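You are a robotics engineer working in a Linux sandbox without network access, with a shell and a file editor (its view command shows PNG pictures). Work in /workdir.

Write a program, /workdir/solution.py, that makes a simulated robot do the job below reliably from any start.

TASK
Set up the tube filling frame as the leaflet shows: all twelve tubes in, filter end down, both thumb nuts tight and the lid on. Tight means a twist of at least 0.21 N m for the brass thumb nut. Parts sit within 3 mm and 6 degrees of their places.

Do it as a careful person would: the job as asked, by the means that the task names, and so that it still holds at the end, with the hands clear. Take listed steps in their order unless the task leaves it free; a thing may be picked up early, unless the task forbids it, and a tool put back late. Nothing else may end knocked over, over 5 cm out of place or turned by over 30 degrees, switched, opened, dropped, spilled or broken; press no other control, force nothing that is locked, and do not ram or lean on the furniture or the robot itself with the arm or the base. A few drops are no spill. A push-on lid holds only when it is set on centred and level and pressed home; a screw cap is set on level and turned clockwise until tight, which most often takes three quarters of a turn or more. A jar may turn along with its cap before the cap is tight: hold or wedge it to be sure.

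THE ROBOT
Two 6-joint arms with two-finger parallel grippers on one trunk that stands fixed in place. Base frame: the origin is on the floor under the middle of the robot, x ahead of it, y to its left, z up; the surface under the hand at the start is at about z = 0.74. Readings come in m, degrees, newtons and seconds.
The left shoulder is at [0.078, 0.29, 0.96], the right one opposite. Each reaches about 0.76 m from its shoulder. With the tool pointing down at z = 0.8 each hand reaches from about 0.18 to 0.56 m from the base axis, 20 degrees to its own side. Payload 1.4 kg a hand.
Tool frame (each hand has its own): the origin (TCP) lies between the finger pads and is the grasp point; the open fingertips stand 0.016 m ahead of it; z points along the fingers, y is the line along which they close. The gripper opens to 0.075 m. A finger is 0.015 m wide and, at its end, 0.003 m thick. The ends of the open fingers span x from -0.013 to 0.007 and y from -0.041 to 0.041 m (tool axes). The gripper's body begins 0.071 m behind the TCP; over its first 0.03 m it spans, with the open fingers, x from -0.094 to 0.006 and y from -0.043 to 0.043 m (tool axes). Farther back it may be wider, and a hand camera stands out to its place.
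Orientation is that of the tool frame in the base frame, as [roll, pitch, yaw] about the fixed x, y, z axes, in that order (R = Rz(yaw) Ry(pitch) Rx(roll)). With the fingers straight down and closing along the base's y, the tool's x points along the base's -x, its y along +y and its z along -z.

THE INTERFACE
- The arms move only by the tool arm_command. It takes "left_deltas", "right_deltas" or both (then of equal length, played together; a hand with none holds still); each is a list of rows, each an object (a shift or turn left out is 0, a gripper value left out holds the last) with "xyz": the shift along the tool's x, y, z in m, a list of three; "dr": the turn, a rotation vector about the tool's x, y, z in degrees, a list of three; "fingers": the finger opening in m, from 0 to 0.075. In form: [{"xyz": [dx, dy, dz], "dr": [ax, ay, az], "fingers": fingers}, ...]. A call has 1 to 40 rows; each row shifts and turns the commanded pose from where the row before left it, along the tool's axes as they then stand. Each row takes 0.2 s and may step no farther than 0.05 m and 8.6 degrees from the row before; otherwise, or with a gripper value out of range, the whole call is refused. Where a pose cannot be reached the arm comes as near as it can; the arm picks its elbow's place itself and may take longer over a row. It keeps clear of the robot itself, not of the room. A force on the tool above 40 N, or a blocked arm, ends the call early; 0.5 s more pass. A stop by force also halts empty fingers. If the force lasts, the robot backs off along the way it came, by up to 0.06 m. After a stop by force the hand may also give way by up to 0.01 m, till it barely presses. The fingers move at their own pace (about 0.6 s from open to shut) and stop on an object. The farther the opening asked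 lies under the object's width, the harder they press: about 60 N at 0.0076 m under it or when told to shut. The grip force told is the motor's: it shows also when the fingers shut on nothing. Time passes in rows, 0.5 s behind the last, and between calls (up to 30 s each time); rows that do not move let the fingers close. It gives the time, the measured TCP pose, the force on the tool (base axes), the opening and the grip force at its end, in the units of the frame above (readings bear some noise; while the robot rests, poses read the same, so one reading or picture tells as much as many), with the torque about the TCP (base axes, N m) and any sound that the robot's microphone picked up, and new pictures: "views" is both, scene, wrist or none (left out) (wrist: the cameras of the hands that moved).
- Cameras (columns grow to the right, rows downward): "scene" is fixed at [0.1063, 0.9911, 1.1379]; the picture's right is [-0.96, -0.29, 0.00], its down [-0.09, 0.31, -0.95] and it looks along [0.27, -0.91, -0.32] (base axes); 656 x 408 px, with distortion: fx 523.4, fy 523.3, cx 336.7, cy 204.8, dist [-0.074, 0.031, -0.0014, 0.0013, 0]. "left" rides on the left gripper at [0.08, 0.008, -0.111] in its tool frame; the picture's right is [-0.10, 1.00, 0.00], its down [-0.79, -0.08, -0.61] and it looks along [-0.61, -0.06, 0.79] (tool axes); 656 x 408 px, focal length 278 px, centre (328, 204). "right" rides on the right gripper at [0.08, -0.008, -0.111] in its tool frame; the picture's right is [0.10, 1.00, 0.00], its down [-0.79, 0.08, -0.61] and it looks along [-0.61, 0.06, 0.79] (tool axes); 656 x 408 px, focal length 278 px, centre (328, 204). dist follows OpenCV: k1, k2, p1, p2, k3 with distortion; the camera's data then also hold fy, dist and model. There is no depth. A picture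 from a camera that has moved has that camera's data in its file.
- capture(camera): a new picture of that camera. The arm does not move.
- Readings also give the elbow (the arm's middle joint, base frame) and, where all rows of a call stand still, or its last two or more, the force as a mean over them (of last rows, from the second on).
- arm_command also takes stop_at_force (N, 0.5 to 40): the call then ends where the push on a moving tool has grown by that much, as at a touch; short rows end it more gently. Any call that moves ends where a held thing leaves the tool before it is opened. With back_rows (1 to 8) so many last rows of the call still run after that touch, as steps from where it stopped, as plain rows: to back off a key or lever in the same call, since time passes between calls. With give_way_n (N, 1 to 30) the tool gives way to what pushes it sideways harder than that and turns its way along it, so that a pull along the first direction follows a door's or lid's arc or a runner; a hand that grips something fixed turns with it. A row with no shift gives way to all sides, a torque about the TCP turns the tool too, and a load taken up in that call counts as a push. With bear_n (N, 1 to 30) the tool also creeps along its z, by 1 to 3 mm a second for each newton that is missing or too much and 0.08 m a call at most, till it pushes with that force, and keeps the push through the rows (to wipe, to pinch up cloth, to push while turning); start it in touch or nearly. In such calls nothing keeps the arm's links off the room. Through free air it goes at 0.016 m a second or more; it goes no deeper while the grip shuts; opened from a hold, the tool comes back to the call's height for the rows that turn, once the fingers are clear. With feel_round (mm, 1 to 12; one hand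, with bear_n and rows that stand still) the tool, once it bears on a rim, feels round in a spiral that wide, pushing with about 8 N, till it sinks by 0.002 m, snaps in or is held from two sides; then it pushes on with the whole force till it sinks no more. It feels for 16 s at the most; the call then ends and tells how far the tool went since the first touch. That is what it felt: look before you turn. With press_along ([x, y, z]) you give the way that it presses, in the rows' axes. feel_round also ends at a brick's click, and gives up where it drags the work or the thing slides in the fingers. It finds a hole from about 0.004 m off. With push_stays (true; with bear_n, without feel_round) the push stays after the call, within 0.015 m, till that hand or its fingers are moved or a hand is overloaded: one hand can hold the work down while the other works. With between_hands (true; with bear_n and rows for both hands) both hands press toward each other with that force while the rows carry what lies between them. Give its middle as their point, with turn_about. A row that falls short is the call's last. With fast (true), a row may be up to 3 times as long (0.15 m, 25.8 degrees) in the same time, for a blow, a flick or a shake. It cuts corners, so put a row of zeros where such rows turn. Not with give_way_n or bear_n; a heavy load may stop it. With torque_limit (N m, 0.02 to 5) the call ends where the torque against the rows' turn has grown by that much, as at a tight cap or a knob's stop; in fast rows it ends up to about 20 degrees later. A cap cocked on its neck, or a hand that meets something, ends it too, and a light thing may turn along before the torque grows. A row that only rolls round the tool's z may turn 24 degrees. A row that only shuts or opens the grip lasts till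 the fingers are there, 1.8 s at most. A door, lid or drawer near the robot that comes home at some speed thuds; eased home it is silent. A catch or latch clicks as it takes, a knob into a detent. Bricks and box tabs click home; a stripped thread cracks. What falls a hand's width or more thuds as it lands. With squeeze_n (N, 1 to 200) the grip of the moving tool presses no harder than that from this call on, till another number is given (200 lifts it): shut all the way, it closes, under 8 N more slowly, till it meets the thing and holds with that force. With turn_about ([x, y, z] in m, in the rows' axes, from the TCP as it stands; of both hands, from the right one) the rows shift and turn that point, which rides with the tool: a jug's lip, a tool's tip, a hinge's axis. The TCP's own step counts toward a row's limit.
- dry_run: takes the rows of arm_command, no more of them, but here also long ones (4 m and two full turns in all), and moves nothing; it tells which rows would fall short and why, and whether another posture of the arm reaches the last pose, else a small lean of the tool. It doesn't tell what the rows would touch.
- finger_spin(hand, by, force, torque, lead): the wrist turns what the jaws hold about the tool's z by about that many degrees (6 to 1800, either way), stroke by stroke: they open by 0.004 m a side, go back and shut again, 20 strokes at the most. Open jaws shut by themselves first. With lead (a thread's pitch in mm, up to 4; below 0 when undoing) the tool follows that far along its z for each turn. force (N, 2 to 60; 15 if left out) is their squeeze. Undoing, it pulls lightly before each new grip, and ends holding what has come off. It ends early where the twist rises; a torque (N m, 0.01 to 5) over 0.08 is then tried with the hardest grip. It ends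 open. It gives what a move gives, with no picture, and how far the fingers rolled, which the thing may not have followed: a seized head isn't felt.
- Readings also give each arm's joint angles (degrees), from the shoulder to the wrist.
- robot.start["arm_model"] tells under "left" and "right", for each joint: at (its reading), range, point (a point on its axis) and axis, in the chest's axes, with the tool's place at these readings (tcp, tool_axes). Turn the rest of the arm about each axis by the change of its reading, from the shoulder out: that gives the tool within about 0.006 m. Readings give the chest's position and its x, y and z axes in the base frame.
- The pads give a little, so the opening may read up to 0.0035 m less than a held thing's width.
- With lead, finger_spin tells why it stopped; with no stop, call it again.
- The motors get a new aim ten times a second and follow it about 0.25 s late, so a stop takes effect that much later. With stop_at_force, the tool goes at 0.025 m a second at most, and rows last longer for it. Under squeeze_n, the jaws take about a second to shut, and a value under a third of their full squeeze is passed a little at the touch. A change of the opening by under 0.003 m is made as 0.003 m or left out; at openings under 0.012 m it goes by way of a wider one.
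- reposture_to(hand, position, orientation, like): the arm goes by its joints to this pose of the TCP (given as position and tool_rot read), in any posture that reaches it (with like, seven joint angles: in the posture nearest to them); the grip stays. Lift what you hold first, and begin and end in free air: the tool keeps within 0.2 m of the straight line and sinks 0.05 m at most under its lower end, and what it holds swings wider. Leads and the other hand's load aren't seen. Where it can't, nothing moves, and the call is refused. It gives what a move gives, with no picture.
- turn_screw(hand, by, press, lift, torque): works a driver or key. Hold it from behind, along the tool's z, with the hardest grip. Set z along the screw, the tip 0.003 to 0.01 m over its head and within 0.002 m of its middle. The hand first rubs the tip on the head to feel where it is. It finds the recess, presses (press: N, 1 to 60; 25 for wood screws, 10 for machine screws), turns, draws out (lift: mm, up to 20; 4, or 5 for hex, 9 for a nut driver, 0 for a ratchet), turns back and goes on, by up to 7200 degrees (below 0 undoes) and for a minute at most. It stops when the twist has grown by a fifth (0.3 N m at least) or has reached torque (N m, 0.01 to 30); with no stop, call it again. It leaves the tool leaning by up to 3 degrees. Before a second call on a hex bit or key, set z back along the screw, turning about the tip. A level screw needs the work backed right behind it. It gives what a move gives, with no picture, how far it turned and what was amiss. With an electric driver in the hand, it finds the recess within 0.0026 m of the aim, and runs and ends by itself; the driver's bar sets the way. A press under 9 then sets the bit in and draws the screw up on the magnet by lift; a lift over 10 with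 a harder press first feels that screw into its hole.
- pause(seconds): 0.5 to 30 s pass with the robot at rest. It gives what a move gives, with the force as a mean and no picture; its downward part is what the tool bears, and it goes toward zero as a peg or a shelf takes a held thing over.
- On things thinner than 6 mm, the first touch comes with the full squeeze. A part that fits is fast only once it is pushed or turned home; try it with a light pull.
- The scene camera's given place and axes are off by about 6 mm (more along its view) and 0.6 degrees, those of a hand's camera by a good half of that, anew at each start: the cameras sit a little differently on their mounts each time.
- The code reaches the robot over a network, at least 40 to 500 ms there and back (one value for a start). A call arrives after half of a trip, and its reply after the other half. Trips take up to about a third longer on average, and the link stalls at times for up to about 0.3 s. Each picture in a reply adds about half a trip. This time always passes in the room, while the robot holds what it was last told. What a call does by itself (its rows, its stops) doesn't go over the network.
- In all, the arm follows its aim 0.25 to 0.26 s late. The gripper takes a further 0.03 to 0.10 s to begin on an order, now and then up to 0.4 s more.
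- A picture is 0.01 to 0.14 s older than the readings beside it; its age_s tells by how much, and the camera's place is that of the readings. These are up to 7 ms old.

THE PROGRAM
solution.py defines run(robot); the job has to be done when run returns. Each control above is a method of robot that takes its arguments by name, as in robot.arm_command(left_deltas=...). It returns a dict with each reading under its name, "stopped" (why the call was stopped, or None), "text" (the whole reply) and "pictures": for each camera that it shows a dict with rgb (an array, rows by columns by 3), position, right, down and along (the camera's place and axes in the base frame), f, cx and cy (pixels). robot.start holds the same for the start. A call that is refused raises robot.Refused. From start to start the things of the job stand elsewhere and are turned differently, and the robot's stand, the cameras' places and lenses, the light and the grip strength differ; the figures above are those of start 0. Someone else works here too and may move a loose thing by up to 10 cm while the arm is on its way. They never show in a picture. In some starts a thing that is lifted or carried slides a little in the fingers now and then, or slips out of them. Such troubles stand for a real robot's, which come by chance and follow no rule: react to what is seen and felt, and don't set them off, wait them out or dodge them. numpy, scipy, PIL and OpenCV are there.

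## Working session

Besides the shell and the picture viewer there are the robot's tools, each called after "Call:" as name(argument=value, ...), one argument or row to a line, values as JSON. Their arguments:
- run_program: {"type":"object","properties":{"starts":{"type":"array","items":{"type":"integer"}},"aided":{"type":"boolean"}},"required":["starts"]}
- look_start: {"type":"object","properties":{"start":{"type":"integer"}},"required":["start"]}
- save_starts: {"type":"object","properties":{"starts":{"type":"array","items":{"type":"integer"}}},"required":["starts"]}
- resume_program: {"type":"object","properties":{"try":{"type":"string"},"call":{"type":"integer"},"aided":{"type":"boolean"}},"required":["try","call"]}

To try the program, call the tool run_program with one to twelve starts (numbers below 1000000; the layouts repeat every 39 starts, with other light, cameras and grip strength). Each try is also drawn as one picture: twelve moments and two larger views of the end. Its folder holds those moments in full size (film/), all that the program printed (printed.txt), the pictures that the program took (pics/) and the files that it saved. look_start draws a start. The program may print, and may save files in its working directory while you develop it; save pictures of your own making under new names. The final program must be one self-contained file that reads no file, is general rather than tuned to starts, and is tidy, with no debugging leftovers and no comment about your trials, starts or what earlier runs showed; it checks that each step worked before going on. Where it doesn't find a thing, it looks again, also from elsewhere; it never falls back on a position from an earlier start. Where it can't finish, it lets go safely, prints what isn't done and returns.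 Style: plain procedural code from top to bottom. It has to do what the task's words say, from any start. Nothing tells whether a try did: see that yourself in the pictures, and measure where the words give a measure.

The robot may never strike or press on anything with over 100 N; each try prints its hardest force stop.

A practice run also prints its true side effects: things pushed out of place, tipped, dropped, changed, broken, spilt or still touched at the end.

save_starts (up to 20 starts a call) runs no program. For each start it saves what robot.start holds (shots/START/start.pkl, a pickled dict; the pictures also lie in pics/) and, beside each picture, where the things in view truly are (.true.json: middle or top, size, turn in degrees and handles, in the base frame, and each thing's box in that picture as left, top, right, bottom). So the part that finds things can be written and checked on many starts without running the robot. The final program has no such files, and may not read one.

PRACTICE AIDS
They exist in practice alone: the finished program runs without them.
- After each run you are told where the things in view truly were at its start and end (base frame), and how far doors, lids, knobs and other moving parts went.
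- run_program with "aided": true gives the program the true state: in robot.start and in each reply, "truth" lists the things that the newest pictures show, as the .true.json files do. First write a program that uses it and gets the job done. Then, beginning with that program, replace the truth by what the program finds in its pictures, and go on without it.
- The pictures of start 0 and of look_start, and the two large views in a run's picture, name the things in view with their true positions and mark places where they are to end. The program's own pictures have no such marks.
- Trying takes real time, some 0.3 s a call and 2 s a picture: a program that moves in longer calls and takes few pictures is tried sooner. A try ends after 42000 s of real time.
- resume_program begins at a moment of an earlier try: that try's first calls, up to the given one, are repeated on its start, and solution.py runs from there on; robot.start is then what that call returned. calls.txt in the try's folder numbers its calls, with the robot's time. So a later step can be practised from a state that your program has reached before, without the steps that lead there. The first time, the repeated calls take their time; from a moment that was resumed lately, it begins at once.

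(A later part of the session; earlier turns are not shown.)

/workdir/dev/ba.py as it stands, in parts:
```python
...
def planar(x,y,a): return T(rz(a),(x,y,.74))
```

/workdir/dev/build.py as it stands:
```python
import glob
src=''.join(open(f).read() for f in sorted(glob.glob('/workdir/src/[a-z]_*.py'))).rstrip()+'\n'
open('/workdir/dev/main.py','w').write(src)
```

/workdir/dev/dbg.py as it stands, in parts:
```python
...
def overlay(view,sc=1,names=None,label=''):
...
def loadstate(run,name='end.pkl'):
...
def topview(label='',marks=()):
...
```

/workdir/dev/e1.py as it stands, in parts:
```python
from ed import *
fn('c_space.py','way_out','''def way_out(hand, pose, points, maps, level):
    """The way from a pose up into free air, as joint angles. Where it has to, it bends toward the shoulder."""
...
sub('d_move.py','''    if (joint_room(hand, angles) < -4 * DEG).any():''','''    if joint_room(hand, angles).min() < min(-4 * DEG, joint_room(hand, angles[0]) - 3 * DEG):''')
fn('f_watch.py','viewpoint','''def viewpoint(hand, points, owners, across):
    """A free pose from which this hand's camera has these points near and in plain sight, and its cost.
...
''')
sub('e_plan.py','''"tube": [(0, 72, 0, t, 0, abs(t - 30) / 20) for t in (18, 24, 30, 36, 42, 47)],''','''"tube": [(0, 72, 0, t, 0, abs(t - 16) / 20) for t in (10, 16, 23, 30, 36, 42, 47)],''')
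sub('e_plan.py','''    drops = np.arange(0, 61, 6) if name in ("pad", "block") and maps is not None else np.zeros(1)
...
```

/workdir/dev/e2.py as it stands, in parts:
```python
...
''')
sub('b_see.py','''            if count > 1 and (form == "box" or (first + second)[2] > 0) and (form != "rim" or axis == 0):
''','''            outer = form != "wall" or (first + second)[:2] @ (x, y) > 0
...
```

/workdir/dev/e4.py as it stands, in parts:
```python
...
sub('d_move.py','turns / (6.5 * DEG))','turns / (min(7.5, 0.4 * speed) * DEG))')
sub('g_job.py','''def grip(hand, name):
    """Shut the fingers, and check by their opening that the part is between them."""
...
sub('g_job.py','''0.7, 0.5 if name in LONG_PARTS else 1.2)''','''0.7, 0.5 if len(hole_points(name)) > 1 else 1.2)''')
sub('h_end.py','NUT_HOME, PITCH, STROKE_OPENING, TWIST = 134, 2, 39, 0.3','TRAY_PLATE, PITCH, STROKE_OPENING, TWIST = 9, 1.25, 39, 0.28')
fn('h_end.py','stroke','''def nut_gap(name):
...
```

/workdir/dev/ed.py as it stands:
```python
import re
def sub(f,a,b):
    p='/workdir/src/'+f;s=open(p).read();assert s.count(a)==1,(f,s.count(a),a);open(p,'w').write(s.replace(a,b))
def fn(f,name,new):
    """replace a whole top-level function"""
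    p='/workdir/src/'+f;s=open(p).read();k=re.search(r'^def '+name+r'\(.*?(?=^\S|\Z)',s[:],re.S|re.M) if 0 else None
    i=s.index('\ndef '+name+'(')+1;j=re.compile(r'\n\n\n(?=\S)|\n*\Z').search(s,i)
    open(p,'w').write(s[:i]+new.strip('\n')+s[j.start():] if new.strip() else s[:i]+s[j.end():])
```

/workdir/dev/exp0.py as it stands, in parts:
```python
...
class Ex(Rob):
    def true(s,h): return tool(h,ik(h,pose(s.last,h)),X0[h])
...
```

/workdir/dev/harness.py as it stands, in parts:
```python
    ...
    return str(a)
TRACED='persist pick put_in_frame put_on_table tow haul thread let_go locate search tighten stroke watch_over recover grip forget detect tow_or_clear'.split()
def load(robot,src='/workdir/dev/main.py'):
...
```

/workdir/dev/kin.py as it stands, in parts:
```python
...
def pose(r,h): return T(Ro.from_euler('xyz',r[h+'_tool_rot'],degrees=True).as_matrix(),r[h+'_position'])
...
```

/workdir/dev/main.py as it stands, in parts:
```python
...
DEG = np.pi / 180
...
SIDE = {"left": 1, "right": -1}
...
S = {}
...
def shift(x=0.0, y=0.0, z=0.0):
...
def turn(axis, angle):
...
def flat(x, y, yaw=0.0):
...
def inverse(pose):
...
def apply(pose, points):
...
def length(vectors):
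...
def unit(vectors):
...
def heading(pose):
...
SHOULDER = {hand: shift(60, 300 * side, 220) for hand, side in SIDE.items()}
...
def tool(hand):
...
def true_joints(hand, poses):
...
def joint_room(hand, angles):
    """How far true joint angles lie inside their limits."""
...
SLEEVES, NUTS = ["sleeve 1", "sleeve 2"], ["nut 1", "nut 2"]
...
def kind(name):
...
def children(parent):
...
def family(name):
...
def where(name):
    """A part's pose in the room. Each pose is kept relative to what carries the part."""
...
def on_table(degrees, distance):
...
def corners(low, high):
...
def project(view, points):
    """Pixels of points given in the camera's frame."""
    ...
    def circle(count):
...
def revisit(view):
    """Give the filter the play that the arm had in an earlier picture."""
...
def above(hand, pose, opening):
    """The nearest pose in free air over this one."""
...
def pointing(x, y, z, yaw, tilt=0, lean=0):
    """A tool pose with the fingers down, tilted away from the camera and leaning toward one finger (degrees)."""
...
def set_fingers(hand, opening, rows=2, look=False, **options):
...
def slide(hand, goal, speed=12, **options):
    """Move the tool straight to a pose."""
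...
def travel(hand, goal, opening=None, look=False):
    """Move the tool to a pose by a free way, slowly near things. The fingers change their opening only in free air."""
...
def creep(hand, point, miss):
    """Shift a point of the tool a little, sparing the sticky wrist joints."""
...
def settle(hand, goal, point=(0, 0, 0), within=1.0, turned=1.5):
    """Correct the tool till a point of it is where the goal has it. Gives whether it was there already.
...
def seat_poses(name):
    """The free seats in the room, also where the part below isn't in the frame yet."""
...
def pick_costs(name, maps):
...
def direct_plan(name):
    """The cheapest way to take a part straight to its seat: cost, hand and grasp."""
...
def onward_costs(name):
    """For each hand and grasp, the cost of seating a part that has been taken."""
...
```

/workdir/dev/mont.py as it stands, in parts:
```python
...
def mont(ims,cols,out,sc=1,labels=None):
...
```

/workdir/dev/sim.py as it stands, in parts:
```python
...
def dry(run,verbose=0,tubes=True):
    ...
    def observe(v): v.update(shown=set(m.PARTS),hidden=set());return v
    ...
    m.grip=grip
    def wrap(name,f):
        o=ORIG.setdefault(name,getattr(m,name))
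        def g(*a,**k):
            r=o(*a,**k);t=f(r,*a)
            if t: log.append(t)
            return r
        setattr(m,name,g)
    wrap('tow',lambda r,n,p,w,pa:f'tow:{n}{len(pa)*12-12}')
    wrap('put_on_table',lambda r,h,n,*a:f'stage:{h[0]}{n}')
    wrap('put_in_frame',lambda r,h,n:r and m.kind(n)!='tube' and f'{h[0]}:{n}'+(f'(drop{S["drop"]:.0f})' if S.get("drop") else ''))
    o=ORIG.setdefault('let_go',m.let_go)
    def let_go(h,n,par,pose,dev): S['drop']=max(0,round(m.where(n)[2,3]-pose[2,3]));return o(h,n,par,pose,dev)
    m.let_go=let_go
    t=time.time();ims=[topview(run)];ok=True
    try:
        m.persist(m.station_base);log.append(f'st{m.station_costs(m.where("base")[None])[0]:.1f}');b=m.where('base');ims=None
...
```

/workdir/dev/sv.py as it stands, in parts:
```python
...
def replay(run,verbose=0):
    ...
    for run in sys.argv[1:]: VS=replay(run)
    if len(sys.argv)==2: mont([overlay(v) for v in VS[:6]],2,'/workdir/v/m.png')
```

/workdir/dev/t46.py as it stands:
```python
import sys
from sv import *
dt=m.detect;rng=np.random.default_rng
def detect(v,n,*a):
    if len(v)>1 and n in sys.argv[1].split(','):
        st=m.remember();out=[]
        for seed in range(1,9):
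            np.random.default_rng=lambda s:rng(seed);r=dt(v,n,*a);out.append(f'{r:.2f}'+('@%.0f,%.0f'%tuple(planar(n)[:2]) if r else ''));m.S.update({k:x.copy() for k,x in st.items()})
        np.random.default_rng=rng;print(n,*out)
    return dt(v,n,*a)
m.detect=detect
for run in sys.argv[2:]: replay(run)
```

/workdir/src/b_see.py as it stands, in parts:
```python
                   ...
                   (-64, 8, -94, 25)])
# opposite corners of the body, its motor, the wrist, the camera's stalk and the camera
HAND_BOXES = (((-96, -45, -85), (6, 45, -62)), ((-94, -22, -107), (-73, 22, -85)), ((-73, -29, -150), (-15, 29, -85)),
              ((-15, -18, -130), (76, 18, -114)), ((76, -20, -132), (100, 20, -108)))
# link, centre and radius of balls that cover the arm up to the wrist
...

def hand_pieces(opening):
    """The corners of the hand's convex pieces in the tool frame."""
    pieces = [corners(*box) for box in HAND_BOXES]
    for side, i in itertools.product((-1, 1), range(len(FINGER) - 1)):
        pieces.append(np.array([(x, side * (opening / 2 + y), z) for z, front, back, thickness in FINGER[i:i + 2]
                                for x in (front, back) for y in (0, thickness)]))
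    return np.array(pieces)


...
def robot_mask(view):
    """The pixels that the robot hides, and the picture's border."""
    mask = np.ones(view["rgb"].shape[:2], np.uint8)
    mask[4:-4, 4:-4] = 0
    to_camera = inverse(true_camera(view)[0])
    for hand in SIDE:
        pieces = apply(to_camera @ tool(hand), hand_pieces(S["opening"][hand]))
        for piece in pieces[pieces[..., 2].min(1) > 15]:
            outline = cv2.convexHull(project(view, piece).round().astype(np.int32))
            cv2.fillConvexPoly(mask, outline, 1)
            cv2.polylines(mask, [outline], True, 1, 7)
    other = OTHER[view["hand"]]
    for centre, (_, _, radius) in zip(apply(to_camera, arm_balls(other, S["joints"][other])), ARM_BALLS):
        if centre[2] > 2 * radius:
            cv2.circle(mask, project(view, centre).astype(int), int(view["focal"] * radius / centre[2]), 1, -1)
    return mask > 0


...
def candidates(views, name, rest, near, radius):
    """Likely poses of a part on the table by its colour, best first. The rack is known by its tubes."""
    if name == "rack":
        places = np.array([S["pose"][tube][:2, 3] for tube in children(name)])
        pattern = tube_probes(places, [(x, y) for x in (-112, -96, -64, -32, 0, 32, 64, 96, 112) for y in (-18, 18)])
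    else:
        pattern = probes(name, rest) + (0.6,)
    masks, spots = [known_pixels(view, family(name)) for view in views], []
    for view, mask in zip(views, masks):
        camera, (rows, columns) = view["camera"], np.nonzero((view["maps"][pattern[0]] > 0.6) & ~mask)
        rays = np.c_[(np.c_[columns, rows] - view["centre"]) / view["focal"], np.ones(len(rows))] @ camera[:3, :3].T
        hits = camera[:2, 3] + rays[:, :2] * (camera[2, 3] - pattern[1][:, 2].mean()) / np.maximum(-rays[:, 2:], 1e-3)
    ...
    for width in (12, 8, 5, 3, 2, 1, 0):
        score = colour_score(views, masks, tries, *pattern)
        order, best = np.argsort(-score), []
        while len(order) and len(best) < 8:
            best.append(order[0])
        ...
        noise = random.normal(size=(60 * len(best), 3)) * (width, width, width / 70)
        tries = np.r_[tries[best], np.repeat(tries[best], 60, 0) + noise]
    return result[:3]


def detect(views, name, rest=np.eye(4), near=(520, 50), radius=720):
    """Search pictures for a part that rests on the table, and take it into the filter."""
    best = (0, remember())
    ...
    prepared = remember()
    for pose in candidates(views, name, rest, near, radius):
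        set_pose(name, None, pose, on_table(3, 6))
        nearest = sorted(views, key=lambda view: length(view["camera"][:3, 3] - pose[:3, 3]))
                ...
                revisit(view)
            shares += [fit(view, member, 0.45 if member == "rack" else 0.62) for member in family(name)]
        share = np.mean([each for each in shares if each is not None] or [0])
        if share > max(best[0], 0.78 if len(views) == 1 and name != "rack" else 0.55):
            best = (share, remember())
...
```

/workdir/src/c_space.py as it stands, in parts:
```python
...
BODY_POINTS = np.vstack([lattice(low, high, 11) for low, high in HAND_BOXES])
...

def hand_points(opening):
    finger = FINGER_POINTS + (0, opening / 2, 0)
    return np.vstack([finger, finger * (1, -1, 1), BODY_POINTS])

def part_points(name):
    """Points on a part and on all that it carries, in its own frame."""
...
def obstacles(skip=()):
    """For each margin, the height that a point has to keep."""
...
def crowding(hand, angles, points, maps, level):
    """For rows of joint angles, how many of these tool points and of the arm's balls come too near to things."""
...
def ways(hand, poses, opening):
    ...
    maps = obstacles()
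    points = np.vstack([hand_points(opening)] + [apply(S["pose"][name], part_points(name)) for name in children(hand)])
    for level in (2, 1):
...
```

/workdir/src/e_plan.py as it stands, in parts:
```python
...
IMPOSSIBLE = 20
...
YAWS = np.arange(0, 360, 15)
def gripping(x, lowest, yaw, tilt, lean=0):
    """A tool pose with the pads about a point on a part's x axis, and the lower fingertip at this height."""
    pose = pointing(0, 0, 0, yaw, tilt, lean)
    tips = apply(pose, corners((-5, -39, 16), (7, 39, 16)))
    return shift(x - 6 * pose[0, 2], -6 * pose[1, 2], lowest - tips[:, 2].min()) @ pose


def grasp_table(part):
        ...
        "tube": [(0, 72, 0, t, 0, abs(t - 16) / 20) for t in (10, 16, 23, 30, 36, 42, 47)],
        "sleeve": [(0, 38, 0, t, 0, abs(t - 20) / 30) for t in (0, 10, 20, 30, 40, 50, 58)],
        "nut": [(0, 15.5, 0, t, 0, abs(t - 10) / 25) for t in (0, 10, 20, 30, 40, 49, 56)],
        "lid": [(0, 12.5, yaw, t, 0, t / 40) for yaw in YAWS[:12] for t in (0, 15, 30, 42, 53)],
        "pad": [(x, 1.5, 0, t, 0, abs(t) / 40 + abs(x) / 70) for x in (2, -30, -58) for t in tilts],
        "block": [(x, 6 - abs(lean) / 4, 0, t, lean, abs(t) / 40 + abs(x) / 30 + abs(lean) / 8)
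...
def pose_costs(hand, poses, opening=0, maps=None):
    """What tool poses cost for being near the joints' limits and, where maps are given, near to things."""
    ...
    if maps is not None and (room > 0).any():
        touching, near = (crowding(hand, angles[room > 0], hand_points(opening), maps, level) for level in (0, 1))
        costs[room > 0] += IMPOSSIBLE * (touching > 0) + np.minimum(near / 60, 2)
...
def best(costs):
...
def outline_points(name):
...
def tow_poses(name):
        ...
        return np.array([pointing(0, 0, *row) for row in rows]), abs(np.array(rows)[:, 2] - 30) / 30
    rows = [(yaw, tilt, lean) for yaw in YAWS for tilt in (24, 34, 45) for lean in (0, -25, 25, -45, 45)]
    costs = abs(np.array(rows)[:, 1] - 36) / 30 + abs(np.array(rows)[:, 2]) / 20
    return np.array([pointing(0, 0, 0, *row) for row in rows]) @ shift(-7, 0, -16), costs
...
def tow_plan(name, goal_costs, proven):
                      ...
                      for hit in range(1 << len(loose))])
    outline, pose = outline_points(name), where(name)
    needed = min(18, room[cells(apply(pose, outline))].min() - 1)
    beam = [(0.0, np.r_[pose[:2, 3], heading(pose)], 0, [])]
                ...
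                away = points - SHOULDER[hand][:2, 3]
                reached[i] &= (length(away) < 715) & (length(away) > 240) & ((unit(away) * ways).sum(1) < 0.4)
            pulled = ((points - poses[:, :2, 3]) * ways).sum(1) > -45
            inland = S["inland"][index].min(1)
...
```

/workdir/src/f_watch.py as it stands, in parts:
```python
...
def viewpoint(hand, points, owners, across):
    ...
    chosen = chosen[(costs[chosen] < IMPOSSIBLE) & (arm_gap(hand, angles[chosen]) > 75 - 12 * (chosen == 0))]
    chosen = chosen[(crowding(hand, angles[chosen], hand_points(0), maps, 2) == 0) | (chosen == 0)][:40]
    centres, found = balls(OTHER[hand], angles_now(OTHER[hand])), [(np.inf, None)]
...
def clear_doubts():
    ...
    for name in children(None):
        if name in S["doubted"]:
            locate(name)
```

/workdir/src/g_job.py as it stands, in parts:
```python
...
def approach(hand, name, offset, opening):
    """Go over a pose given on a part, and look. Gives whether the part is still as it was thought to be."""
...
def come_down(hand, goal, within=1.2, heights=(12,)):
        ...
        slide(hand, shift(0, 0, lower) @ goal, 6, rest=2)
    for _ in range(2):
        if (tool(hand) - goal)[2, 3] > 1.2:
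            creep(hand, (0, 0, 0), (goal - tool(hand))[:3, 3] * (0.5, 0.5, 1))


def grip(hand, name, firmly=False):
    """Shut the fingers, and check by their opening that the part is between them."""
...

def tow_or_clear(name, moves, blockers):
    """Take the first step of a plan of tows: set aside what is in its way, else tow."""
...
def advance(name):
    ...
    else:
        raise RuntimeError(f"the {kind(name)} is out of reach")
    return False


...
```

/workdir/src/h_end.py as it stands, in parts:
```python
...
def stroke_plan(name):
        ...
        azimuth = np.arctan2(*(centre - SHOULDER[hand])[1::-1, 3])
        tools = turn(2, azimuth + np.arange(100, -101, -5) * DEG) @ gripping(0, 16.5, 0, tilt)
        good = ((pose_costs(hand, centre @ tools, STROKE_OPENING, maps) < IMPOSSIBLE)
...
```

```bash
cd /workdir/dev; cat > t47.py <<'E'
import sys
from sv import *
cs=m.colour_score;run=sys.argv[1];A={}
def colour_score(v,masks,tries,*p):
    if len(p)==3 and len(p[1])>3: A.update(v=v,masks=masks,p=p,tries=tries)
    elif len(p)==3: A['spots']=tries[np.argsort(-cs(v,masks,tries,*p))[:80]]
    return cs(v,masks,tries,*p)
m.colour_score=colour_score;VS=replay(run)
x,y,a=map(float,sys.argv[2:5]);a=np.radians(a)
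T=np.array([(x+d*np.cos(a),y+d*np.sin(a),a) for d in (-64,-32,0,32,64)])
r=np.random.default_rng(0)
print([round(cs(A['v'],A['masks'],t+r.normal(size=(400,3))*(3,3,.04),*A['p']).max(),2) for t in T]);print(A['tries'][:8],cs(A['v'],A['masks'],A['tries'][:8],*A['p']))
ims=[]
for v,k in zip(A['v'],A['masks']):
    im=v['rgb'].astype(np.uint8)[...,::-1].copy();im[(v['maps'][m.PALE]>.6)]=(255,200,0);im[k]//=3
    for p in m.project(v,m.apply(m.inverse(v['camera'])@m.flat(*T[2]),A['p'][1])): cv2.circle(im,tuple(p.astype(int)),1,(0,0,255),-1)
    ims.append(im)
mont(ims[:4]+ims[-2:],2,'/workdir/v/m.png',.75)
E
python3 t47.py 035_start202 386 230 84 | cut -c1-150
```

```text
035_start202 10s missing [] rack [384.  185.4  -0.2  83.1] base [-7.7 -5.2] pad [-4.3 -6. ] block [-3.5 -4.6]
[np.float64(0.46), np.float64(0.48), np.float64(0.6), np.float64(0.51), np.float64(0.47)]
[[ 388.2  215.4    1.5]
 [ 392.8  248.    -1.6]
 [ 382.7  185.5    1.4]
 [ 395.2  279.2    1.5]
 [ 382.8  152.1    1.5]
 [ 353.3  219.5   -1.7]
 [ 770.9 -151.9   -1.4]
 [ 330.2  257.7   -0.1]] [0.3 0.2 0.3 0.2 0.3 0.2 0.4 0.2]
```

View /workdir/v/m.png

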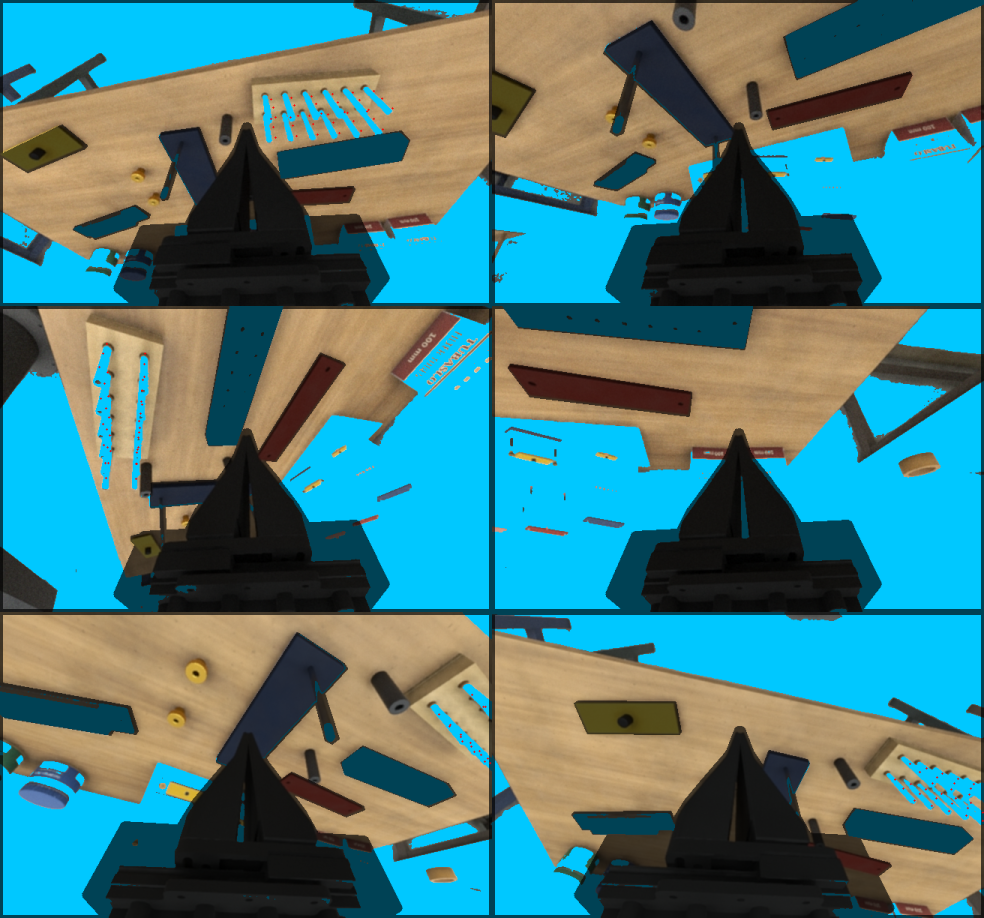

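```bash
cd /workdir/dev; cat > /tmp/e.py <<'E'
from ed import *
sub('b_see.py','''        tries = np.r_[tries[best], np.repeat(tries[best], 60, 0) + noise]
    return result[:3]
''','''        tries = np.r_[tries[best], np.repeat(tries[best], 60, 0) + noise]
    if name == "rack" and result:
        result[1:1] = [result[0] @ shift(x) for x in (-32, 32, -64, 64)]
    return result[:7 if name == "rack" else 3]
''')
E
PYTHONPATH=. python3 /tmp/e.py; sed -i 's/range(1,9)/range(1,7)/' t46.py; python3 t46.py rack 035_start202 036_start224 | cut -c1-140
```

```text
rack 0.69@390,254 0.67@390,261 0.62@392,286 0.67@383,190 0.85@386,230 0.68@382,191
035_start202 42s missing [] rack [384.  185.4  -0.2  83.1] base [-7.7 -5.2] pad [-4.3 -6. ] block [-3.5 -4.6]
rack 0.65@389,234 0.90@389,259 0.65@389,233 0.68@389,234 0.82@387,271 0.65@389,234
036_start224 34s missing [] rack [385.6 272.   -0.2 -87.4] base [-6. -2.] pad [-2.2 -4.8] block [ 3.9 -2.1]
```

```bash
cd /workdir/dev; cat > t48.py <<'E'
import sys
from sv import *
dt=m.detect;ft=m.fit;run=sys.argv[1];ims=[]
def detect(v,n,*a):
    if len(v)>1 and n=='rack':
        for w in v:
            m.revisit(w);ims.append(overlay(w));print(w['hand'][0],{k:round(x,2) for k in m.S['pose'] if (id(w),k) in m.S['fits'] for x in [1]}.keys())
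        print({k:planar(k) for k in m.S['pose']})
    return dt(v,n,*a)
m.detect=detect;replay(run)
mont(ims[:6],2,'/workdir/v/m.png',1)
E
python3 t48.py 035_start202 | cut -c1-250; python3 - <<'E'
import json,glob
for s in (7,29):
    for t in json.load(open(glob.glob(f'/workdir/shots/{s}/pics/*scene*.true.json')[0]))[:40] if 1 else []:
        if isinstance(t,dict) and 'tube' not in t['name'].split()[-1]: print(s,t['name'],t.get('centre'),t.get('yaw'))
E
```

```text
l dict_keys(['base', 'lid', 'block', 'pad', 'tray'])
l dict_keys(['base', 'lid', 'block', 'pad', 'tray'])
l dict_keys(['base', 'lid', 'block', 'pad'])
l dict_keys(['block', 'pad'])
l dict_keys(['base', 'block', 'pad'])
l dict_keys(['base', 'block', 'tray'])
r dict_keys(['base', 'lid', 'block', 'pad'])
r dict_keys(['base', 'lid', 'tray'])
r dict_keys(['base', 'tray'])
r dict_keys(['base', 'lid', 'tray'])
r dict_keys(['base', 'block', 'pad', 'tray'])
r dict_keys(['base', 'lid', 'block', 'pad', 'tray'])
{'base': array([548.22, -32.21,   0.38,  -1.42]), 'lid': array([ 404.07, -331.53,   -0.09,  102.43]), 'block': array([537.44, 289.2 ,  -0.05,  91.57]), 'pad': array([689.99, 216.59,  -0.26,  83.95]), 'tray': array([ 696.  , -369.36,    0.04,  -74.42]
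035_start202 14s missing [] rack [383.9 185.4  -0.2  83.1] base [-7.8 -5.1] pad [-4.4 -6. ] block [-3.6 -4.6]Traceback (most recent call last):
  File "<stdin>", line 3, in <module>
KeyError: slice(None, 40, None)
```

View /workdir/v/m.png

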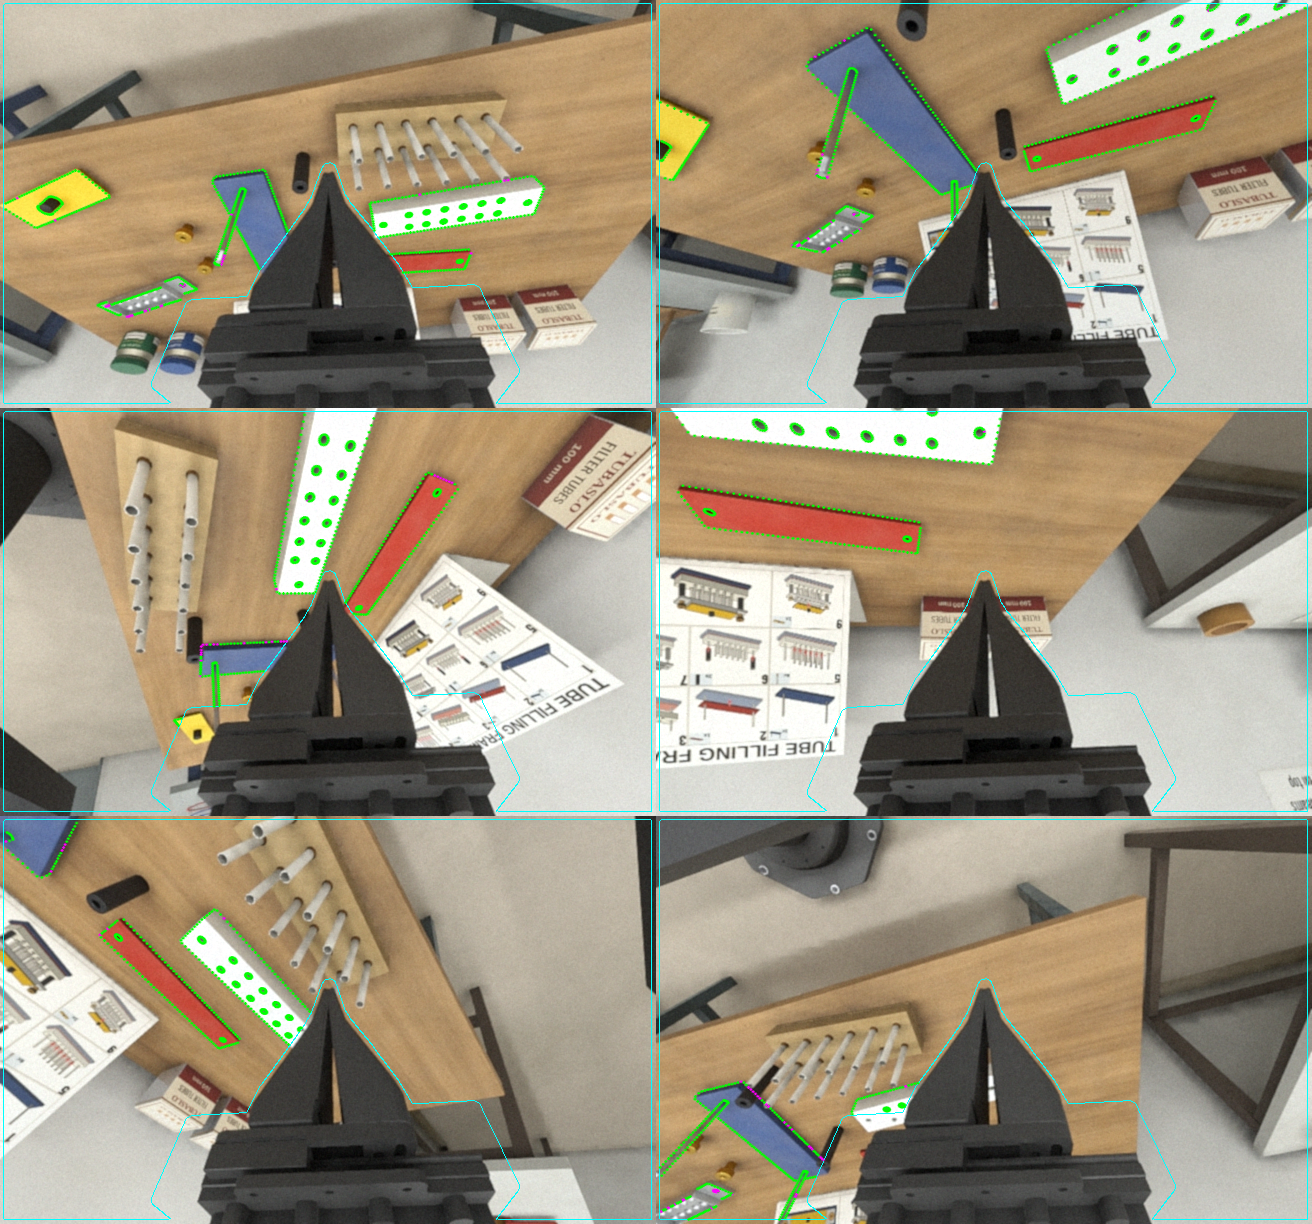

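```bash
cd /workdir/dev; cat > t48.py <<'E'
import sys
from sv import *
dt=m.detect;ft=m.fit;run=sys.argv[1];ims=[];cand=m.candidates
def detect(v,n,*a):
    if len(v)>1 and n=='rack':
        acc=[];sp=m.set_pose
        def set_pose(nm,p,pose,*b):
            if nm=='rack': print('\ncand',pose[:2,3],round(np.degrees(m.heading(pose))),end=' ')
            return sp(nm,p,pose,*b)
        def fit(w,k,*b,**c):
            r=ft(w,k,*b,**c)
            if k=='rack' and r is not None: print(f"| v{[id(x) for x in v].index(id(w))} {r:.2f} {planar(k)[1]:.0f}",end=' ');acc.clear()
            elif r is not None: acc.append(r)
            if k=='tube 12' and acc: print(f't{np.mean(acc):.2f}',end=' ');acc.clear()
            return r
        m.fit,m.set_pose=fit,set_pose;r=dt(v,n,*a);m.fit,m.set_pose=ft,sp;print();return r
    return dt(v,n,*a)
m.detect=detect;replay(run)
E
python3 t48.py 035_start202 | cut -c1-230;python3 t48.py 036_start224 | cut -c1-230
```

```text
cand [-2000.     0.] 0 
cand [388.61 215.23] 84 | v4 0.67 216 t0.06 | v2 0.42 216 t0.75 | v0 0.72 220 t0.20 | v5 0.71 220 t0.85 | v10 0.89 222 t0.74 | v11 0.92 223 t0.80 | v9 0.62 223 t0.67 | v6 0.77 223 t0.65 
cand [385.26 183.4 ] 84 t0.40 | v4 0.57 184 t0.07 | v2 0.42 184 t0.63 | v0 0.30 187 t0.48 | v10 0.48 189 t0.60 | v5 0.65 189 t0.47 | v11 0.48 189 t0.67 | v9 0.27 190 t0.21 | v6 0.45 190 t0.30 
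cand [391.95 247.05] 84 | v4 0.66 246 t0.05 | v2 0.31 246 t0.52 | v0 0.38 246 t0.38 | v5 0.69 249 t0.12 | v10 0.78 250 t0.48 | v11 0.79 250 t0.67 | v9 0.36 249 | v6 0.66 249 t0.45 
cand [381.92 151.58] 84 t0.40 | v4 0.58 153 t0.09 | v0 0.49 152 t0.12 | v2 0.43 152 t0.33 | v10 0.12 152 t0.52 | v11 0.32 152 t0.57 | v5 0.61 154 t0.20 | v9 0.20 154 t0.12 | v6 0.22 154 t0.42 
cand [395.3  278.88] 84 | v2 0.42 279 t0.67 | v4 0.47 288 t0.60 | v0 0.52 287 t0.59 | v5 0.57 287 t0.62 | v10 0.54 288 t0.37 | v11 0.54 287 t0.78 | v9 0.65 287 | v6 0.83 287 
cand [392.2  247.93] -94 | v4 0.72 248 t0.04 | v2 0.32 248 t0.59 | v0 0.45 247 t0.07 | v5 0.69 247 t0.13 | v10 0.65 247 t0.50 | v11 0.78 247 t0.68 | v9 0.46 247 | v6 0.67 247 t0.49 
cand [382.89 185.25] 78 | v4 0.36 185 t0.93 | v2 0.61 191 t0.65 | v0 0.38 190 t0.80 | v10 0.48 191 t0.61 | v5 0.55 191 t0.70 | v11 0.47 191 t0.66 | v9 0.34 191 t0.16 | v6 0.43 191 t0.54 
035_start202 12s missing [] rack [384.  185.4  -0.2  83.1] base [-7.7 -5.2] pad [-4.3 -6. ] block [-3.5 -4.6]

cand [-2000.     0.] 0 
cand [386.69 273.54] -88 | v2 0.85 275 t0.41 | v4 0.34 274 t0.91 | v0 0.91 268 t0.89 | v5 0.77 268 t0.91 | v10 0.93 269 t0.87 | v11 0.95 269 t0.89 | v9 0.94 269 t0.91 | v6 1.00 269 
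cand [385.37 305.51] -88 | v2 0.85 308 t0.27 | v4 0.42 308 t0.54 | v5 0.49 304 t0.25 | v0 0.35 303 t0.77 | v10 0.74 302 t0.59 | v11 0.52 302 t0.72 | v9 0.70 302 t0.85 
cand [388.01 241.56] -88 | v4 0.44 242 t0.78 | v2 0.73 234 t0.75 | v0 0.22 234 t0.76 | v5 0.58 234 t0.39 | v10 0.34 233 t0.62 | v11 0.37 233 t0.72 | v9 0.75 234 t0.68 | v6 0.29 234 
cand [384.05 337.48] -88 | v2 0.81 336 t0.59 | v4 0.37 336 t0.62 | v5 0.43 333 t0.66 | v0 0.36 333 t0.64 | v10 0.45 333 t0.42 | v11 0.64 333 t0.80 | v9 0.69 333 t0.22 
cand [389.32 209.59] -88 | v4 0.62 209 t0.03 | v2 0.52 209 t0.33 | v0 0.39 209 t0.59 | v5 0.49 206 t0.46 | v10 0.17 207 t0.48 | v11 0.39 206 t0.62 | v9 0.57 206 t0.35 | v6 0.08 206 t0.00 
036_start224 11s missing [] rack [385.6 272.   -0.2 -87.4] base [-6. -2.] pad [-2.2 -4.8] block [ 3.9 -2.1]
```

```bash
cd /workdir/dev; cat > /tmp/e.py <<'E'
from ed import *
sub('b_see.py','''            shares += [fit(view, member, 0.45 if member == "rack" else 0.62) for member in family(name)]
''','''            shares += [fit(view, member) for member in family(name)[::-1]]
''')
sub('b_see.py','set_pose(name, None, pose, on_table(3, 6))','set_pose(name, None, pose, on_table(3, 6 if len(views) == 1 else 4))')
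E
PYTHONPATH=. python3 /tmp/e.py; python3 t48.py 035_start202 | cut -c1-230 | head -5;  python3 t46.py rack 035_start202 036_start224 036_start199 036_start211| cut -c1-140
```

```text
cand [-2000.     0.] 0 
cand [388.61 215.23] 84 t0.95 | v4 0.84 224 t0.90 | v2 0.92 224 t0.79 | v0 0.95 224 t0.84 | v5 0.89 224 | v10 0.89 225 | v11 0.92 225 | v9 0.59 225 | v6 0.77 225 
cand [385.26 183.4 ] 84 t0.33 t0.85 | v4 0.70 192 t0.69 | v2 0.58 192 t0.89 | v0 0.53 192 | v10 0.48 192 t0.87 | v5 0.67 192 t0.82 | v11 0.50 192 | v9 0.32 192 | v6 0.40 192 
cand [391.95 247.05] 84 t0.97 | v4 0.82 235 t0.92 | v2 0.92 235 t0.79 | v0 0.95 235 t0.85 | v5 0.88 235 | v10 0.89 235 | v11 0.92 235 | v9 0.59 235 | v6 0.77 235 
rack 0.85@385,225 0.85@386,225 0.85@387,235 0.86@386,225 0.85@385,225 0.85@385,225
035_start202 38s missing [] rack [388.  218.2  -0.1  83.2] base [-7.1 -3.9] pad [-4.1 -4.5] block [-3.4 -3.4]
rack 0.91@388,274 0.91@389,273 0.91@388,273 0.91@388,273 0.91@388,273 0.91@388,273
036_start224 30s missing [] rack [385.8 273.   -0.2 -87.3] base [-4.8 -1. ] pad [-1.6 -3.4] block [ 3.6 -1. ]
rack 0.88@508,356 0.92@509,351 0.92@508,351 0.86@508,350 0.87@506,345 0.88@506,356
036_start199 32s missing [] rack [501.  357.6  -0.2  88.9] base [ 0.7 14. ] pad [-5.9 16.6] block [-5.5 13.6]
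rack 0.90@327,367 0.91@328,368 0.90@330,377 0.91@328,367 0.90@328,367 0.89@328,368
036_start211 32s missing [] rack [328.1 384.8  -0.1  79.2] base [-8.8 -2.7] pad [-6.5 -3.5] block [-6.7 -2.5]
```

```bash
cd /workdir/dev; cat > /tmp/e.py <<'E'
from ed import *
import re
sub('b_see.py','''if share > max(best[0], 0.78 if len(views) == 1 and name != "rack" else 0.55):''','''if share > max(best[0], 0.7 if name == "rack" else 0.78 if len(views) == 1 else 0.55):''')
sub('b_see.py','''    if name == "rack":
        places =''','''    if name == "rack" and not children(name):
        return []
    if name == "rack":
        places =''')
sub('f_watch.py','''        if name in S["doubted"]:
            locate''','''        if name in S["doubted"] and (name != "rack" or children(name)):
            locate''')
sub('b_see.py','''# opposite corners of the body, its motor, the wrist, the camera's stalk and the camera
''','''# opposite corners of the left hand's body, its motor, the wrist, the camera's stalk and the camera
''')
sub('b_see.py','((-15, -18, -130), (76, 18, -114)), ((76, -20, -132), (100, 20, -108)))','((-15, -12, -130), (76, 18, -114)), ((76, -6, -132), (100, 22, -108)))')
sub('b_see.py','def hand_pieces(opening):','def hand_pieces(hand, opening):')
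sub('b_see.py','    return np.array(pieces)\n','    return np.array(pieces) * (1, SIDE[hand], 1)\n')
sub('b_see.py','hand_pieces(S["opening"][hand])','hand_pieces(hand, S["opening"][hand])')
sub('c_space.py','def hand_points(opening):','def hand_points(hand, opening):')
sub('c_space.py','finger * (1, -1, 1), BODY_POINTS])','finger * (1, -1, 1), BODY_POINTS * (1, SIDE[hand], 1)])')
sub('c_space.py','''    points = np.vstack([hand_points(opening)] + [apply(S["pose"][name], part_points(name)) for name in children(hand)])''','''    held = [apply(S["pose"][name], part_points(name)) for name in children(hand)]
    points = np.vstack([hand_points(hand, opening)] + held)''')
sub('e_plan.py','''        touching, near = (crowding(hand, angles[room > 0], hand_points(opening), maps, level) for level in (0, 1))''','''        points = hand_points(hand, opening)
        touching, near = (crowding(hand, angles[room > 0], points, maps, level) for level in (0, 1))''')
sub('f_watch.py','hand_points(0)','hand_points(hand, 0)')
E
PYTHONPATH=. python3 /tmp/e.py; cat > t49.py <<'E'
import build
from dbg import *
loadstate('036_start215');n='nut 2';h='right';maps=m.obstacles([n]);c=m.where(n)[:3,3];D=m.DEG
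az=np.degrees(np.arctan2(*(c-m.SHOULDER[h][:3,3])[1::-1]));print(c,az)
for tilt,roll in [(56,0),(58,0),(60,0),(58,20),(60,25),(60,30),(62,35),(62,40),(64,45),(66,50),(68,60)]:
  for sg in (1,):
    out=[]
    for up in (0,2,4):
      bestr=(-99,)
      for dy in range(-20,21,5):
       for sg in (1,-1):
        T=m.shift(c[0],c[1],21.5+up)@m.pointing(0,0,0,az+dy,tilt)@m.turn(2,sg*roll*D)@m.shift(1,0,-9)
        low=m.apply(T,m.hand_points(h,44));lo=low[m.hand_points(h,44)[:,2]<-10][:,2].min()
        pull=0
        while m.joint_room(h,m.true_joints(h,m.shift(-pull*np.cos(az*D),-pull*np.sin(az*D))@T))<0 or pull<=0 and 0: pull+=1
        if pull==0:
            while m.joint_room(h,m.true_joints(h,m.shift(-pull*np.cos(az*D),-pull*np.sin(az*D))@T))>0: pull-=1
        if lo+(-pull)*.1>bestr[0]: bestr=(lo-pull*.1,-pull,round(lo,1),dy,sg)
      out.append(bestr[1:])
    print(tilt,roll,'incl %.0f'%np.degrees(np.arcsin(np.sin(tilt*D)*np.sin(roll*D))),*[tuple(map(float,o)) for o in out])
E
python3 t49.py
```

```text
[ 771.94 -197.99   -0.26] 8.153664630643691
56 0 incl 0 (-21.0, 3.2, 0.0, 1.0) (-21.0, 5.2, 0.0, 1.0) (-21.0, 7.2, 0.0, 1.0)
58 0 incl 0 (-16.0, -2.2, -5.0, 1.0) (-15.0, -0.2, 0.0, 1.0) (-15.0, 1.8, 0.0, 1.0)
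60 0 incl 0 (-10.0, -7.5, 0.0, 1.0) (-10.0, -5.5, 0.0, 1.0) (-10.0, -3.5, 0.0, 1.0)
58 20 incl 17 (-14.0, 1.3, 5.0, -1.0) (-13.0, 3.3, 5.0, -1.0) (-13.0, 5.3, 5.0, -1.0)
60 25 incl 21 (-7.0, -1.5, 5.0, -1.0) (-7.0, 0.5, 5.0, -1.0) (-7.0, 2.5, 5.0, -1.0)
60 30 incl 26 (-6.0, 1.7, 10.0, -1.0) (-6.0, 3.7, 5.0, -1.0) (-6.0, 5.7, 5.0, -1.0)
62 35 incl 30 (1.0, 0.3, 10.0, -1.0) (1.0, 2.3, 10.0, -1.0) (1.0, 4.3, 5.0, -1.0)
62 40 incl 35 (2.0, 4.7, 10.0, -1.0) (2.0, 6.7, 10.0, -1.0) (3.0, 8.7, 10.0, -1.0)
64 45 incl 39 (8.0, 4.8, 10.0, -1.0) (8.0, 6.8, 10.0, -1.0) (8.0, 8.8, 10.0, -1.0)
66 50 incl 44 (12.0, 5.6, 10.0, -1.0) (13.0, 7.6, 10.0, -1.0) (13.0, 9.6, 10.0, -1.0)
68 60 incl 53 (18.0, 3.0, 10.0, -1.0) (18.0, 5.0, 10.0, -1.0) (18.0, 7.0, 10.0, -1.0)
```

```bash
cd /workdir/dev; cat > t50.py <<'E'
import build
from dbg import *
loadstate('036_start231');n='tray';h='right';maps=m.obstacles([n]);D=m.DEG
c=m.apply(m.where(n),(-112,0,9));az=np.degrees(np.arctan2(*(c-m.SHOULDER[h][:3,3])[1::-1]));print(c,az,m.length((c-m.SHOULDER[h][:3,3])[:2]))
for tilt,lean in [(45,0),(52,0),(45,25),(45,35),(45,45),(34,45),(34,52),(24,45),(24,52),(24,58),(14,55),(14,60)]:
    o=[]
    for sg in (1,-1):
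      b=(-99,0,0)
      for dy in range(-90,91,5):
        T=m.shift(*c)@m.pointing(0,0,0,az+dy,tilt,sg*lean)@m.shift(-7,0,-16);P=m.hand_points(h,0)
        ps=np.arange(-60,60);r=m.joint_room(h,m.true_joints(h,m.shift(ps*np.cos(az*D),ps*np.sin(az*D))@T))
        if (r>0).any(): b=max(b,(int(ps[r>0].max()),dy,round(float(m.apply(T,P)[P[:,2]<-10][:,2].min()))))
      o.append(b)
    print(tilt,lean,'slopes %.2f %.2f'%(np.sin(tilt*D),np.cos(tilt*D)*(np.cos(lean*D)-.16*np.sin(lean*D))),o)
E
python3 t50.py
```

```text
[ 792.1  -308.19    9.34] -0.6409210622063569 732.1505020252295
45 0 slopes 0.71 0.71 [(-52, 5, 30), (-52, 5, 30)]
52 0 slopes 0.79 0.62 [(-27, 5, 12), (-27, 5, 12)]
45 25 slopes 0.71 0.59 [(-29, 45, 21), (-29, -40, 16)]
45 35 slopes 0.71 0.51 [(-12, 55, 13), (-12, -55, 6)]
45 45 slopes 0.71 0.42 [(5, 65, 3), (5, -65, -5)]
34 45 slopes 0.56 0.49 [(-6, 75, 22), (-6, -75, 17)]
34 52 slopes 0.56 0.41 [(9, 80, 17), (9, -80, 6)]
24 45 slopes 0.41 0.54 [(-13, 85, 24), (-13, -85, 24)]
24 52 slopes 0.41 0.45 [(5, 90, 21), (5, -85, 21)]
24 58 slopes 0.41 0.36 [(18, 90, 13), (18, -90, 13)]
14 55 slopes 0.24 0.43 [(10, 90, 17), (10, -90, 17)]
14 60 slopes 0.24 0.35 [(19, 90, 10), (19, -90, 10)]
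```

```bash
cd /workdir/dev; cat > /tmp/e.py <<'E'
from ed import *
sub('e_plan.py','''        "sleeve": [(0, 38, 0, t, 0, abs(t - 20) / 30) for t in (0, 10, 20, 30, 40, 50, 58)],
        "nut": [(0, 15.5, 0, t, 0, abs(t - 10) / 25) for t in (0, 10, 20, 30, 40, 49, 56)],
        "lid": [(0, 12.5, yaw, t, 0, t / 40) for yaw in YAWS[:12] for t in (0, 15, 30, 42, 53)],
''','''        "sleeve": [(-3, max(38, 0.8 * t), 0, t, 0, abs(t - 20) / 30) for t in (0, 10, 20, 30, 40, 50, 58, 68)],
        "nut": [(-2.5, 15.5, 0, t, 0, abs(t - 10) / 25) for t in (0, 10, 20, 30, 40, 49, 56)],
        "lid": [(-2, 12.5, yaw, t, 0, t / 40) for yaw in YAWS for t in (0, 15, 30, 42, 53) if yaw < 180],
''')
sub('e_plan.py','''    """A tool pose with the pads about a point on a part's x axis, and the lower fingertip at this height."""
    pose = pointing(0, 0, 0, yaw, tilt, lean)
    tips = apply(pose, corners((-5, -39, 16), (7, 39, 16)))
    return shift(x - 6 * pose[0, 2], -6 * pose[1, 2], lowest - tips[:, 2].min()) @ pose
''','''    """A tool pose with the pads about a point this far ahead of a part's middle, and the lower tip at this height."""
    pose = pointing(0, 0, 0, 0, tilt, lean)
    tips = apply(pose, corners((-5, -39, 16), (7, 39, 16)))
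    return turn(2, yaw * DEG) @ shift(x - 6 * pose[0, 2], -6 * pose[1, 2], lowest - tips[:, 2].min()) @ pose
''')
sub('e_plan.py','for yaw in YAWS for t in (0, 15, 30, 42, 53) if yaw < 180]','for yaw in YAWS[:12] for t in (0, 15, 30, 42, 53)]')
sub('h_end.py','gripping(0, 16.5, 0, tilt)','gripping(-2, 16.5, 0, tilt)')
sub('e_plan.py','''    rows = [(yaw, tilt, lean) for yaw in YAWS for tilt in (24, 34, 45) for lean in (0, -25, 25, -45, 45)]
''','''    slants = list(itertools.product((24, 34, 45), (0, 25, 45))) + [(34, 53), (24, 59)]
    rows = [(yaw, tilt, lean) for yaw in YAWS for tilt, size in slants for lean in {size, -size}]
''')
sub('e_plan.py','''                reached[i] &= (length(away) < 715) & (length(away) > 240) & ((unit(away) * ways).sum(1) < 0.4)
''','''                reached[i] &= (length(away) < reach) & (length(away) > 240) & ((unit(away) * ways).sum(1) < 0.4)
''')
sub('e_plan.py','''    outline, pose = outline_points(name), where(name)
''','''    outline, pose, reach = outline_points(name), where(name), 715 if name == "base" else 750
''')
sub('g_job.py','''    for _ in range(2):
        if (tool(hand) - goal)[2, 3] > 1.2:
            creep(hand, (0, 0, 0), (goal - tool(hand))[:3, 3] * (0.5, 0.5, 1))
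''','''    for _ in range(2):
        miss = (goal - tool(hand))[:3, 3]
        if miss[2] < -1.2 or length(miss[:2]) > 2 * within:
            creep(hand, (0, 0, 0), miss * (0.6, 0.6, 1 if miss[2] < 0 else 0.5))
''')
sub('g_job.py','''def tow_or_clear(name, moves, blockers):''','''def draw_in(name):
    """Drag a nut in from beyond the usual grasps. The hand is rolled, which lifts its camera off the table."""
    hand = min(SIDE, key=lambda each: length((where(name) - SHOULDER[each])[:2, 3]))
    away, centre = unit((where(name) - SHOULDER[hand])[:2, 3]), shift(*where(name)[:3, 3])
    yaw = np.arctan2(away[1], away[0]) / DEG - 10 * SIDE[hand]
    holds = np.array([pointing(0, 0, 24, yaw, tilt) @ turn(2, SIDE[hand] * roll * DEG) @ shift(1, 0, -9)
                      for tilt, roll in ((60, 30), (62, 38), (64, 45), (66, 50))])
    hold = holds[np.argmax(np.minimum(joint_room(hand, true_joints(hand, centre @ holds)), 0))]
    if pose_costs(hand, shift(*-np.outer(away, (25, 60))) @ centre @ hold, 38, obstacles()).max() >= IMPOSSIBLE:
        raise RuntimeError("the nut is out of reach")
    if not approach(hand, name, inverse(where(name)) @ shift(*-25 * away) @ centre @ hold, 38):
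        return
    begin_at = shift(*where(name)[:3, 3]) @ hold
    come_down(hand, shift(*-25 * away) @ begin_at)
    slide(hand, begin_at, 4, rest=2)
    settle(hand, begin_at, within=1.5)
    grip(hand, name)
    begin_at = tool(hand)
    slide(hand, shift(*-35 * away, 1) @ begin_at, 5)
    set_fingers(hand, 38, 4)
    set_pose(name, None, shift(*(tool(hand) - begin_at)[:2, 3]) @ where(name), on_table(2, 3))
    slide(hand, shift(*-25 * away, 3) @ tool(hand), 6)
    observe(travel(hand, above(hand, tool(hand), 38), look=True))


def tow_or_clear(name, moves, blockers):''')
sub('g_job.py','''    else:
        raise RuntimeError(f"the {kind(name)} is out of reach")
    return False''','''    elif name in NUTS:
        draw_in(name)
    else:
        raise RuntimeError(f"the {kind(name)} is out of reach")
    return False''')
E
PYTHONPATH=. python3 /tmp/e.py; sed -i "s/TRACED='persist /TRACED='persist draw_in /" harness.py; sed -i "s/    wrap('tow',/    wrap('draw_in',lambda r,n:'draw')\n    wrap('tow',/" sim.py; (python3 sim.py 036_start215 036_start231 036_start226 & python3 sim.py 036_start209 036_start224 023_start82; wait) 2>&1 | cut -c1-420
```

```text
036_start209 23s 375c stage:rnut 1 tow:base144 tow:base96 st2.1 tow:pad168 tow:pad192 l:pad(drop23) l:block(drop5) r:sleeve 1 l:sleeve 2 tow:tray96 r:tray r:nut 1 r40 r:nut 2 l40 r:lid
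036_start215 24s 390c stage:lblock tow:base72 tow:base96 st8.4 tow:pad144 l:pad(drop28) l:block(drop16) l:sleeve 1 stage:lsleeve 2 stage:lsleeve 2 stage:lsleeve 2 stage:lsleeve 2 stage:lsleeve 2 stage:lsleeve 2 stage:lsleeve 2 stage:lsleeve 2 stage:lsleeve 2 stage:lsleeve 2 stage:lsleeve 2 stage:lsleeve 2 FAIL sleeve 2 the work doesn't come to an end
036_start224 17s 341c stage:rlid tow:base48 tow:base168 st4.2 tow:pad216 r:pad(drop11) l:block(drop34) l:sleeve 1 r:sleeve 2 r:tray r:nut 1 r40 l:nut 2 l40 r:lid
036_start231 35s 389c stage:rsleeve 1 tow:base72 tow:base96 st9.0 tow:pad48 tow:pad72 tow:pad96 l:pad(drop23) stage:lblock l:block(drop29) r:sleeve 1 r:sleeve 2 stage:rlid tow:tray240 r:tray r:nut 1 r35 r:nut 2 l40 r:lid
023_start82 27s 397c tow:base144 tow:base72 tow:base120 tow:base72 st3.5 stage:lblock tow:pad240 l:pad(drop17) l:block r:sleeve 1 l:sleeve 2 tow:tray144 tow:tray144 r:tray r:nut 1 r40 l:nut 2 l40 r:lid
036_start226 23s 363c stage:rlid tow:base144 tow:base72 tow:base144 st7.0 stage:lblock tow:pad216 l:pad(drop23) l:block(drop17) r:sleeve 1 r:sleeve 2 r:tray r:nut 1 r40 r:nut 2 l40 r:lid
```

```bash
cd /workdir/dev; python3 sim.py 036_start215 036_start215 >/dev/null 2>&1 & cat > t51.py <<'E'
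from dbg import *
m.S.update(pickle.load(open('/tmp/simend.pkl','rb')))
n='sleeve 2';print(planar('base'),planar(n),m.seat_poses(n)[:,:3,3],m.S['parent'][n])
print(m.direct_plan(n)[:2]);print(m.onward_costs(n))
for h,c in m.pick_costs(n,m.obstacles()).items(): print(h,c.min(1))
cv2.imwrite('/workdir/v/m.png',topview())
E
wait; python3 t51.py
```

```text
[507.18 187.71   0.   161.72] [ 416.   72.    0. -165.] [[613.53 152.58  54.  ]] None
(np.float64(21.752383754099835), 'left')
{'left': array([56.96, 65.09, 49.13, 20.39, 20.99, 21.58, 21.92, 22.25]), 'right': array([101.38, 102.01, 100.02,  91.08,  73.77,  58.63,  48.59,  22.95])}
left [1.96 1.6  1.28 1.69 2.03 2.32 2.51 2.78]
right [2.4  2.35 1.32 1.7  2.08 2.34 2.5  2.7 ]
```

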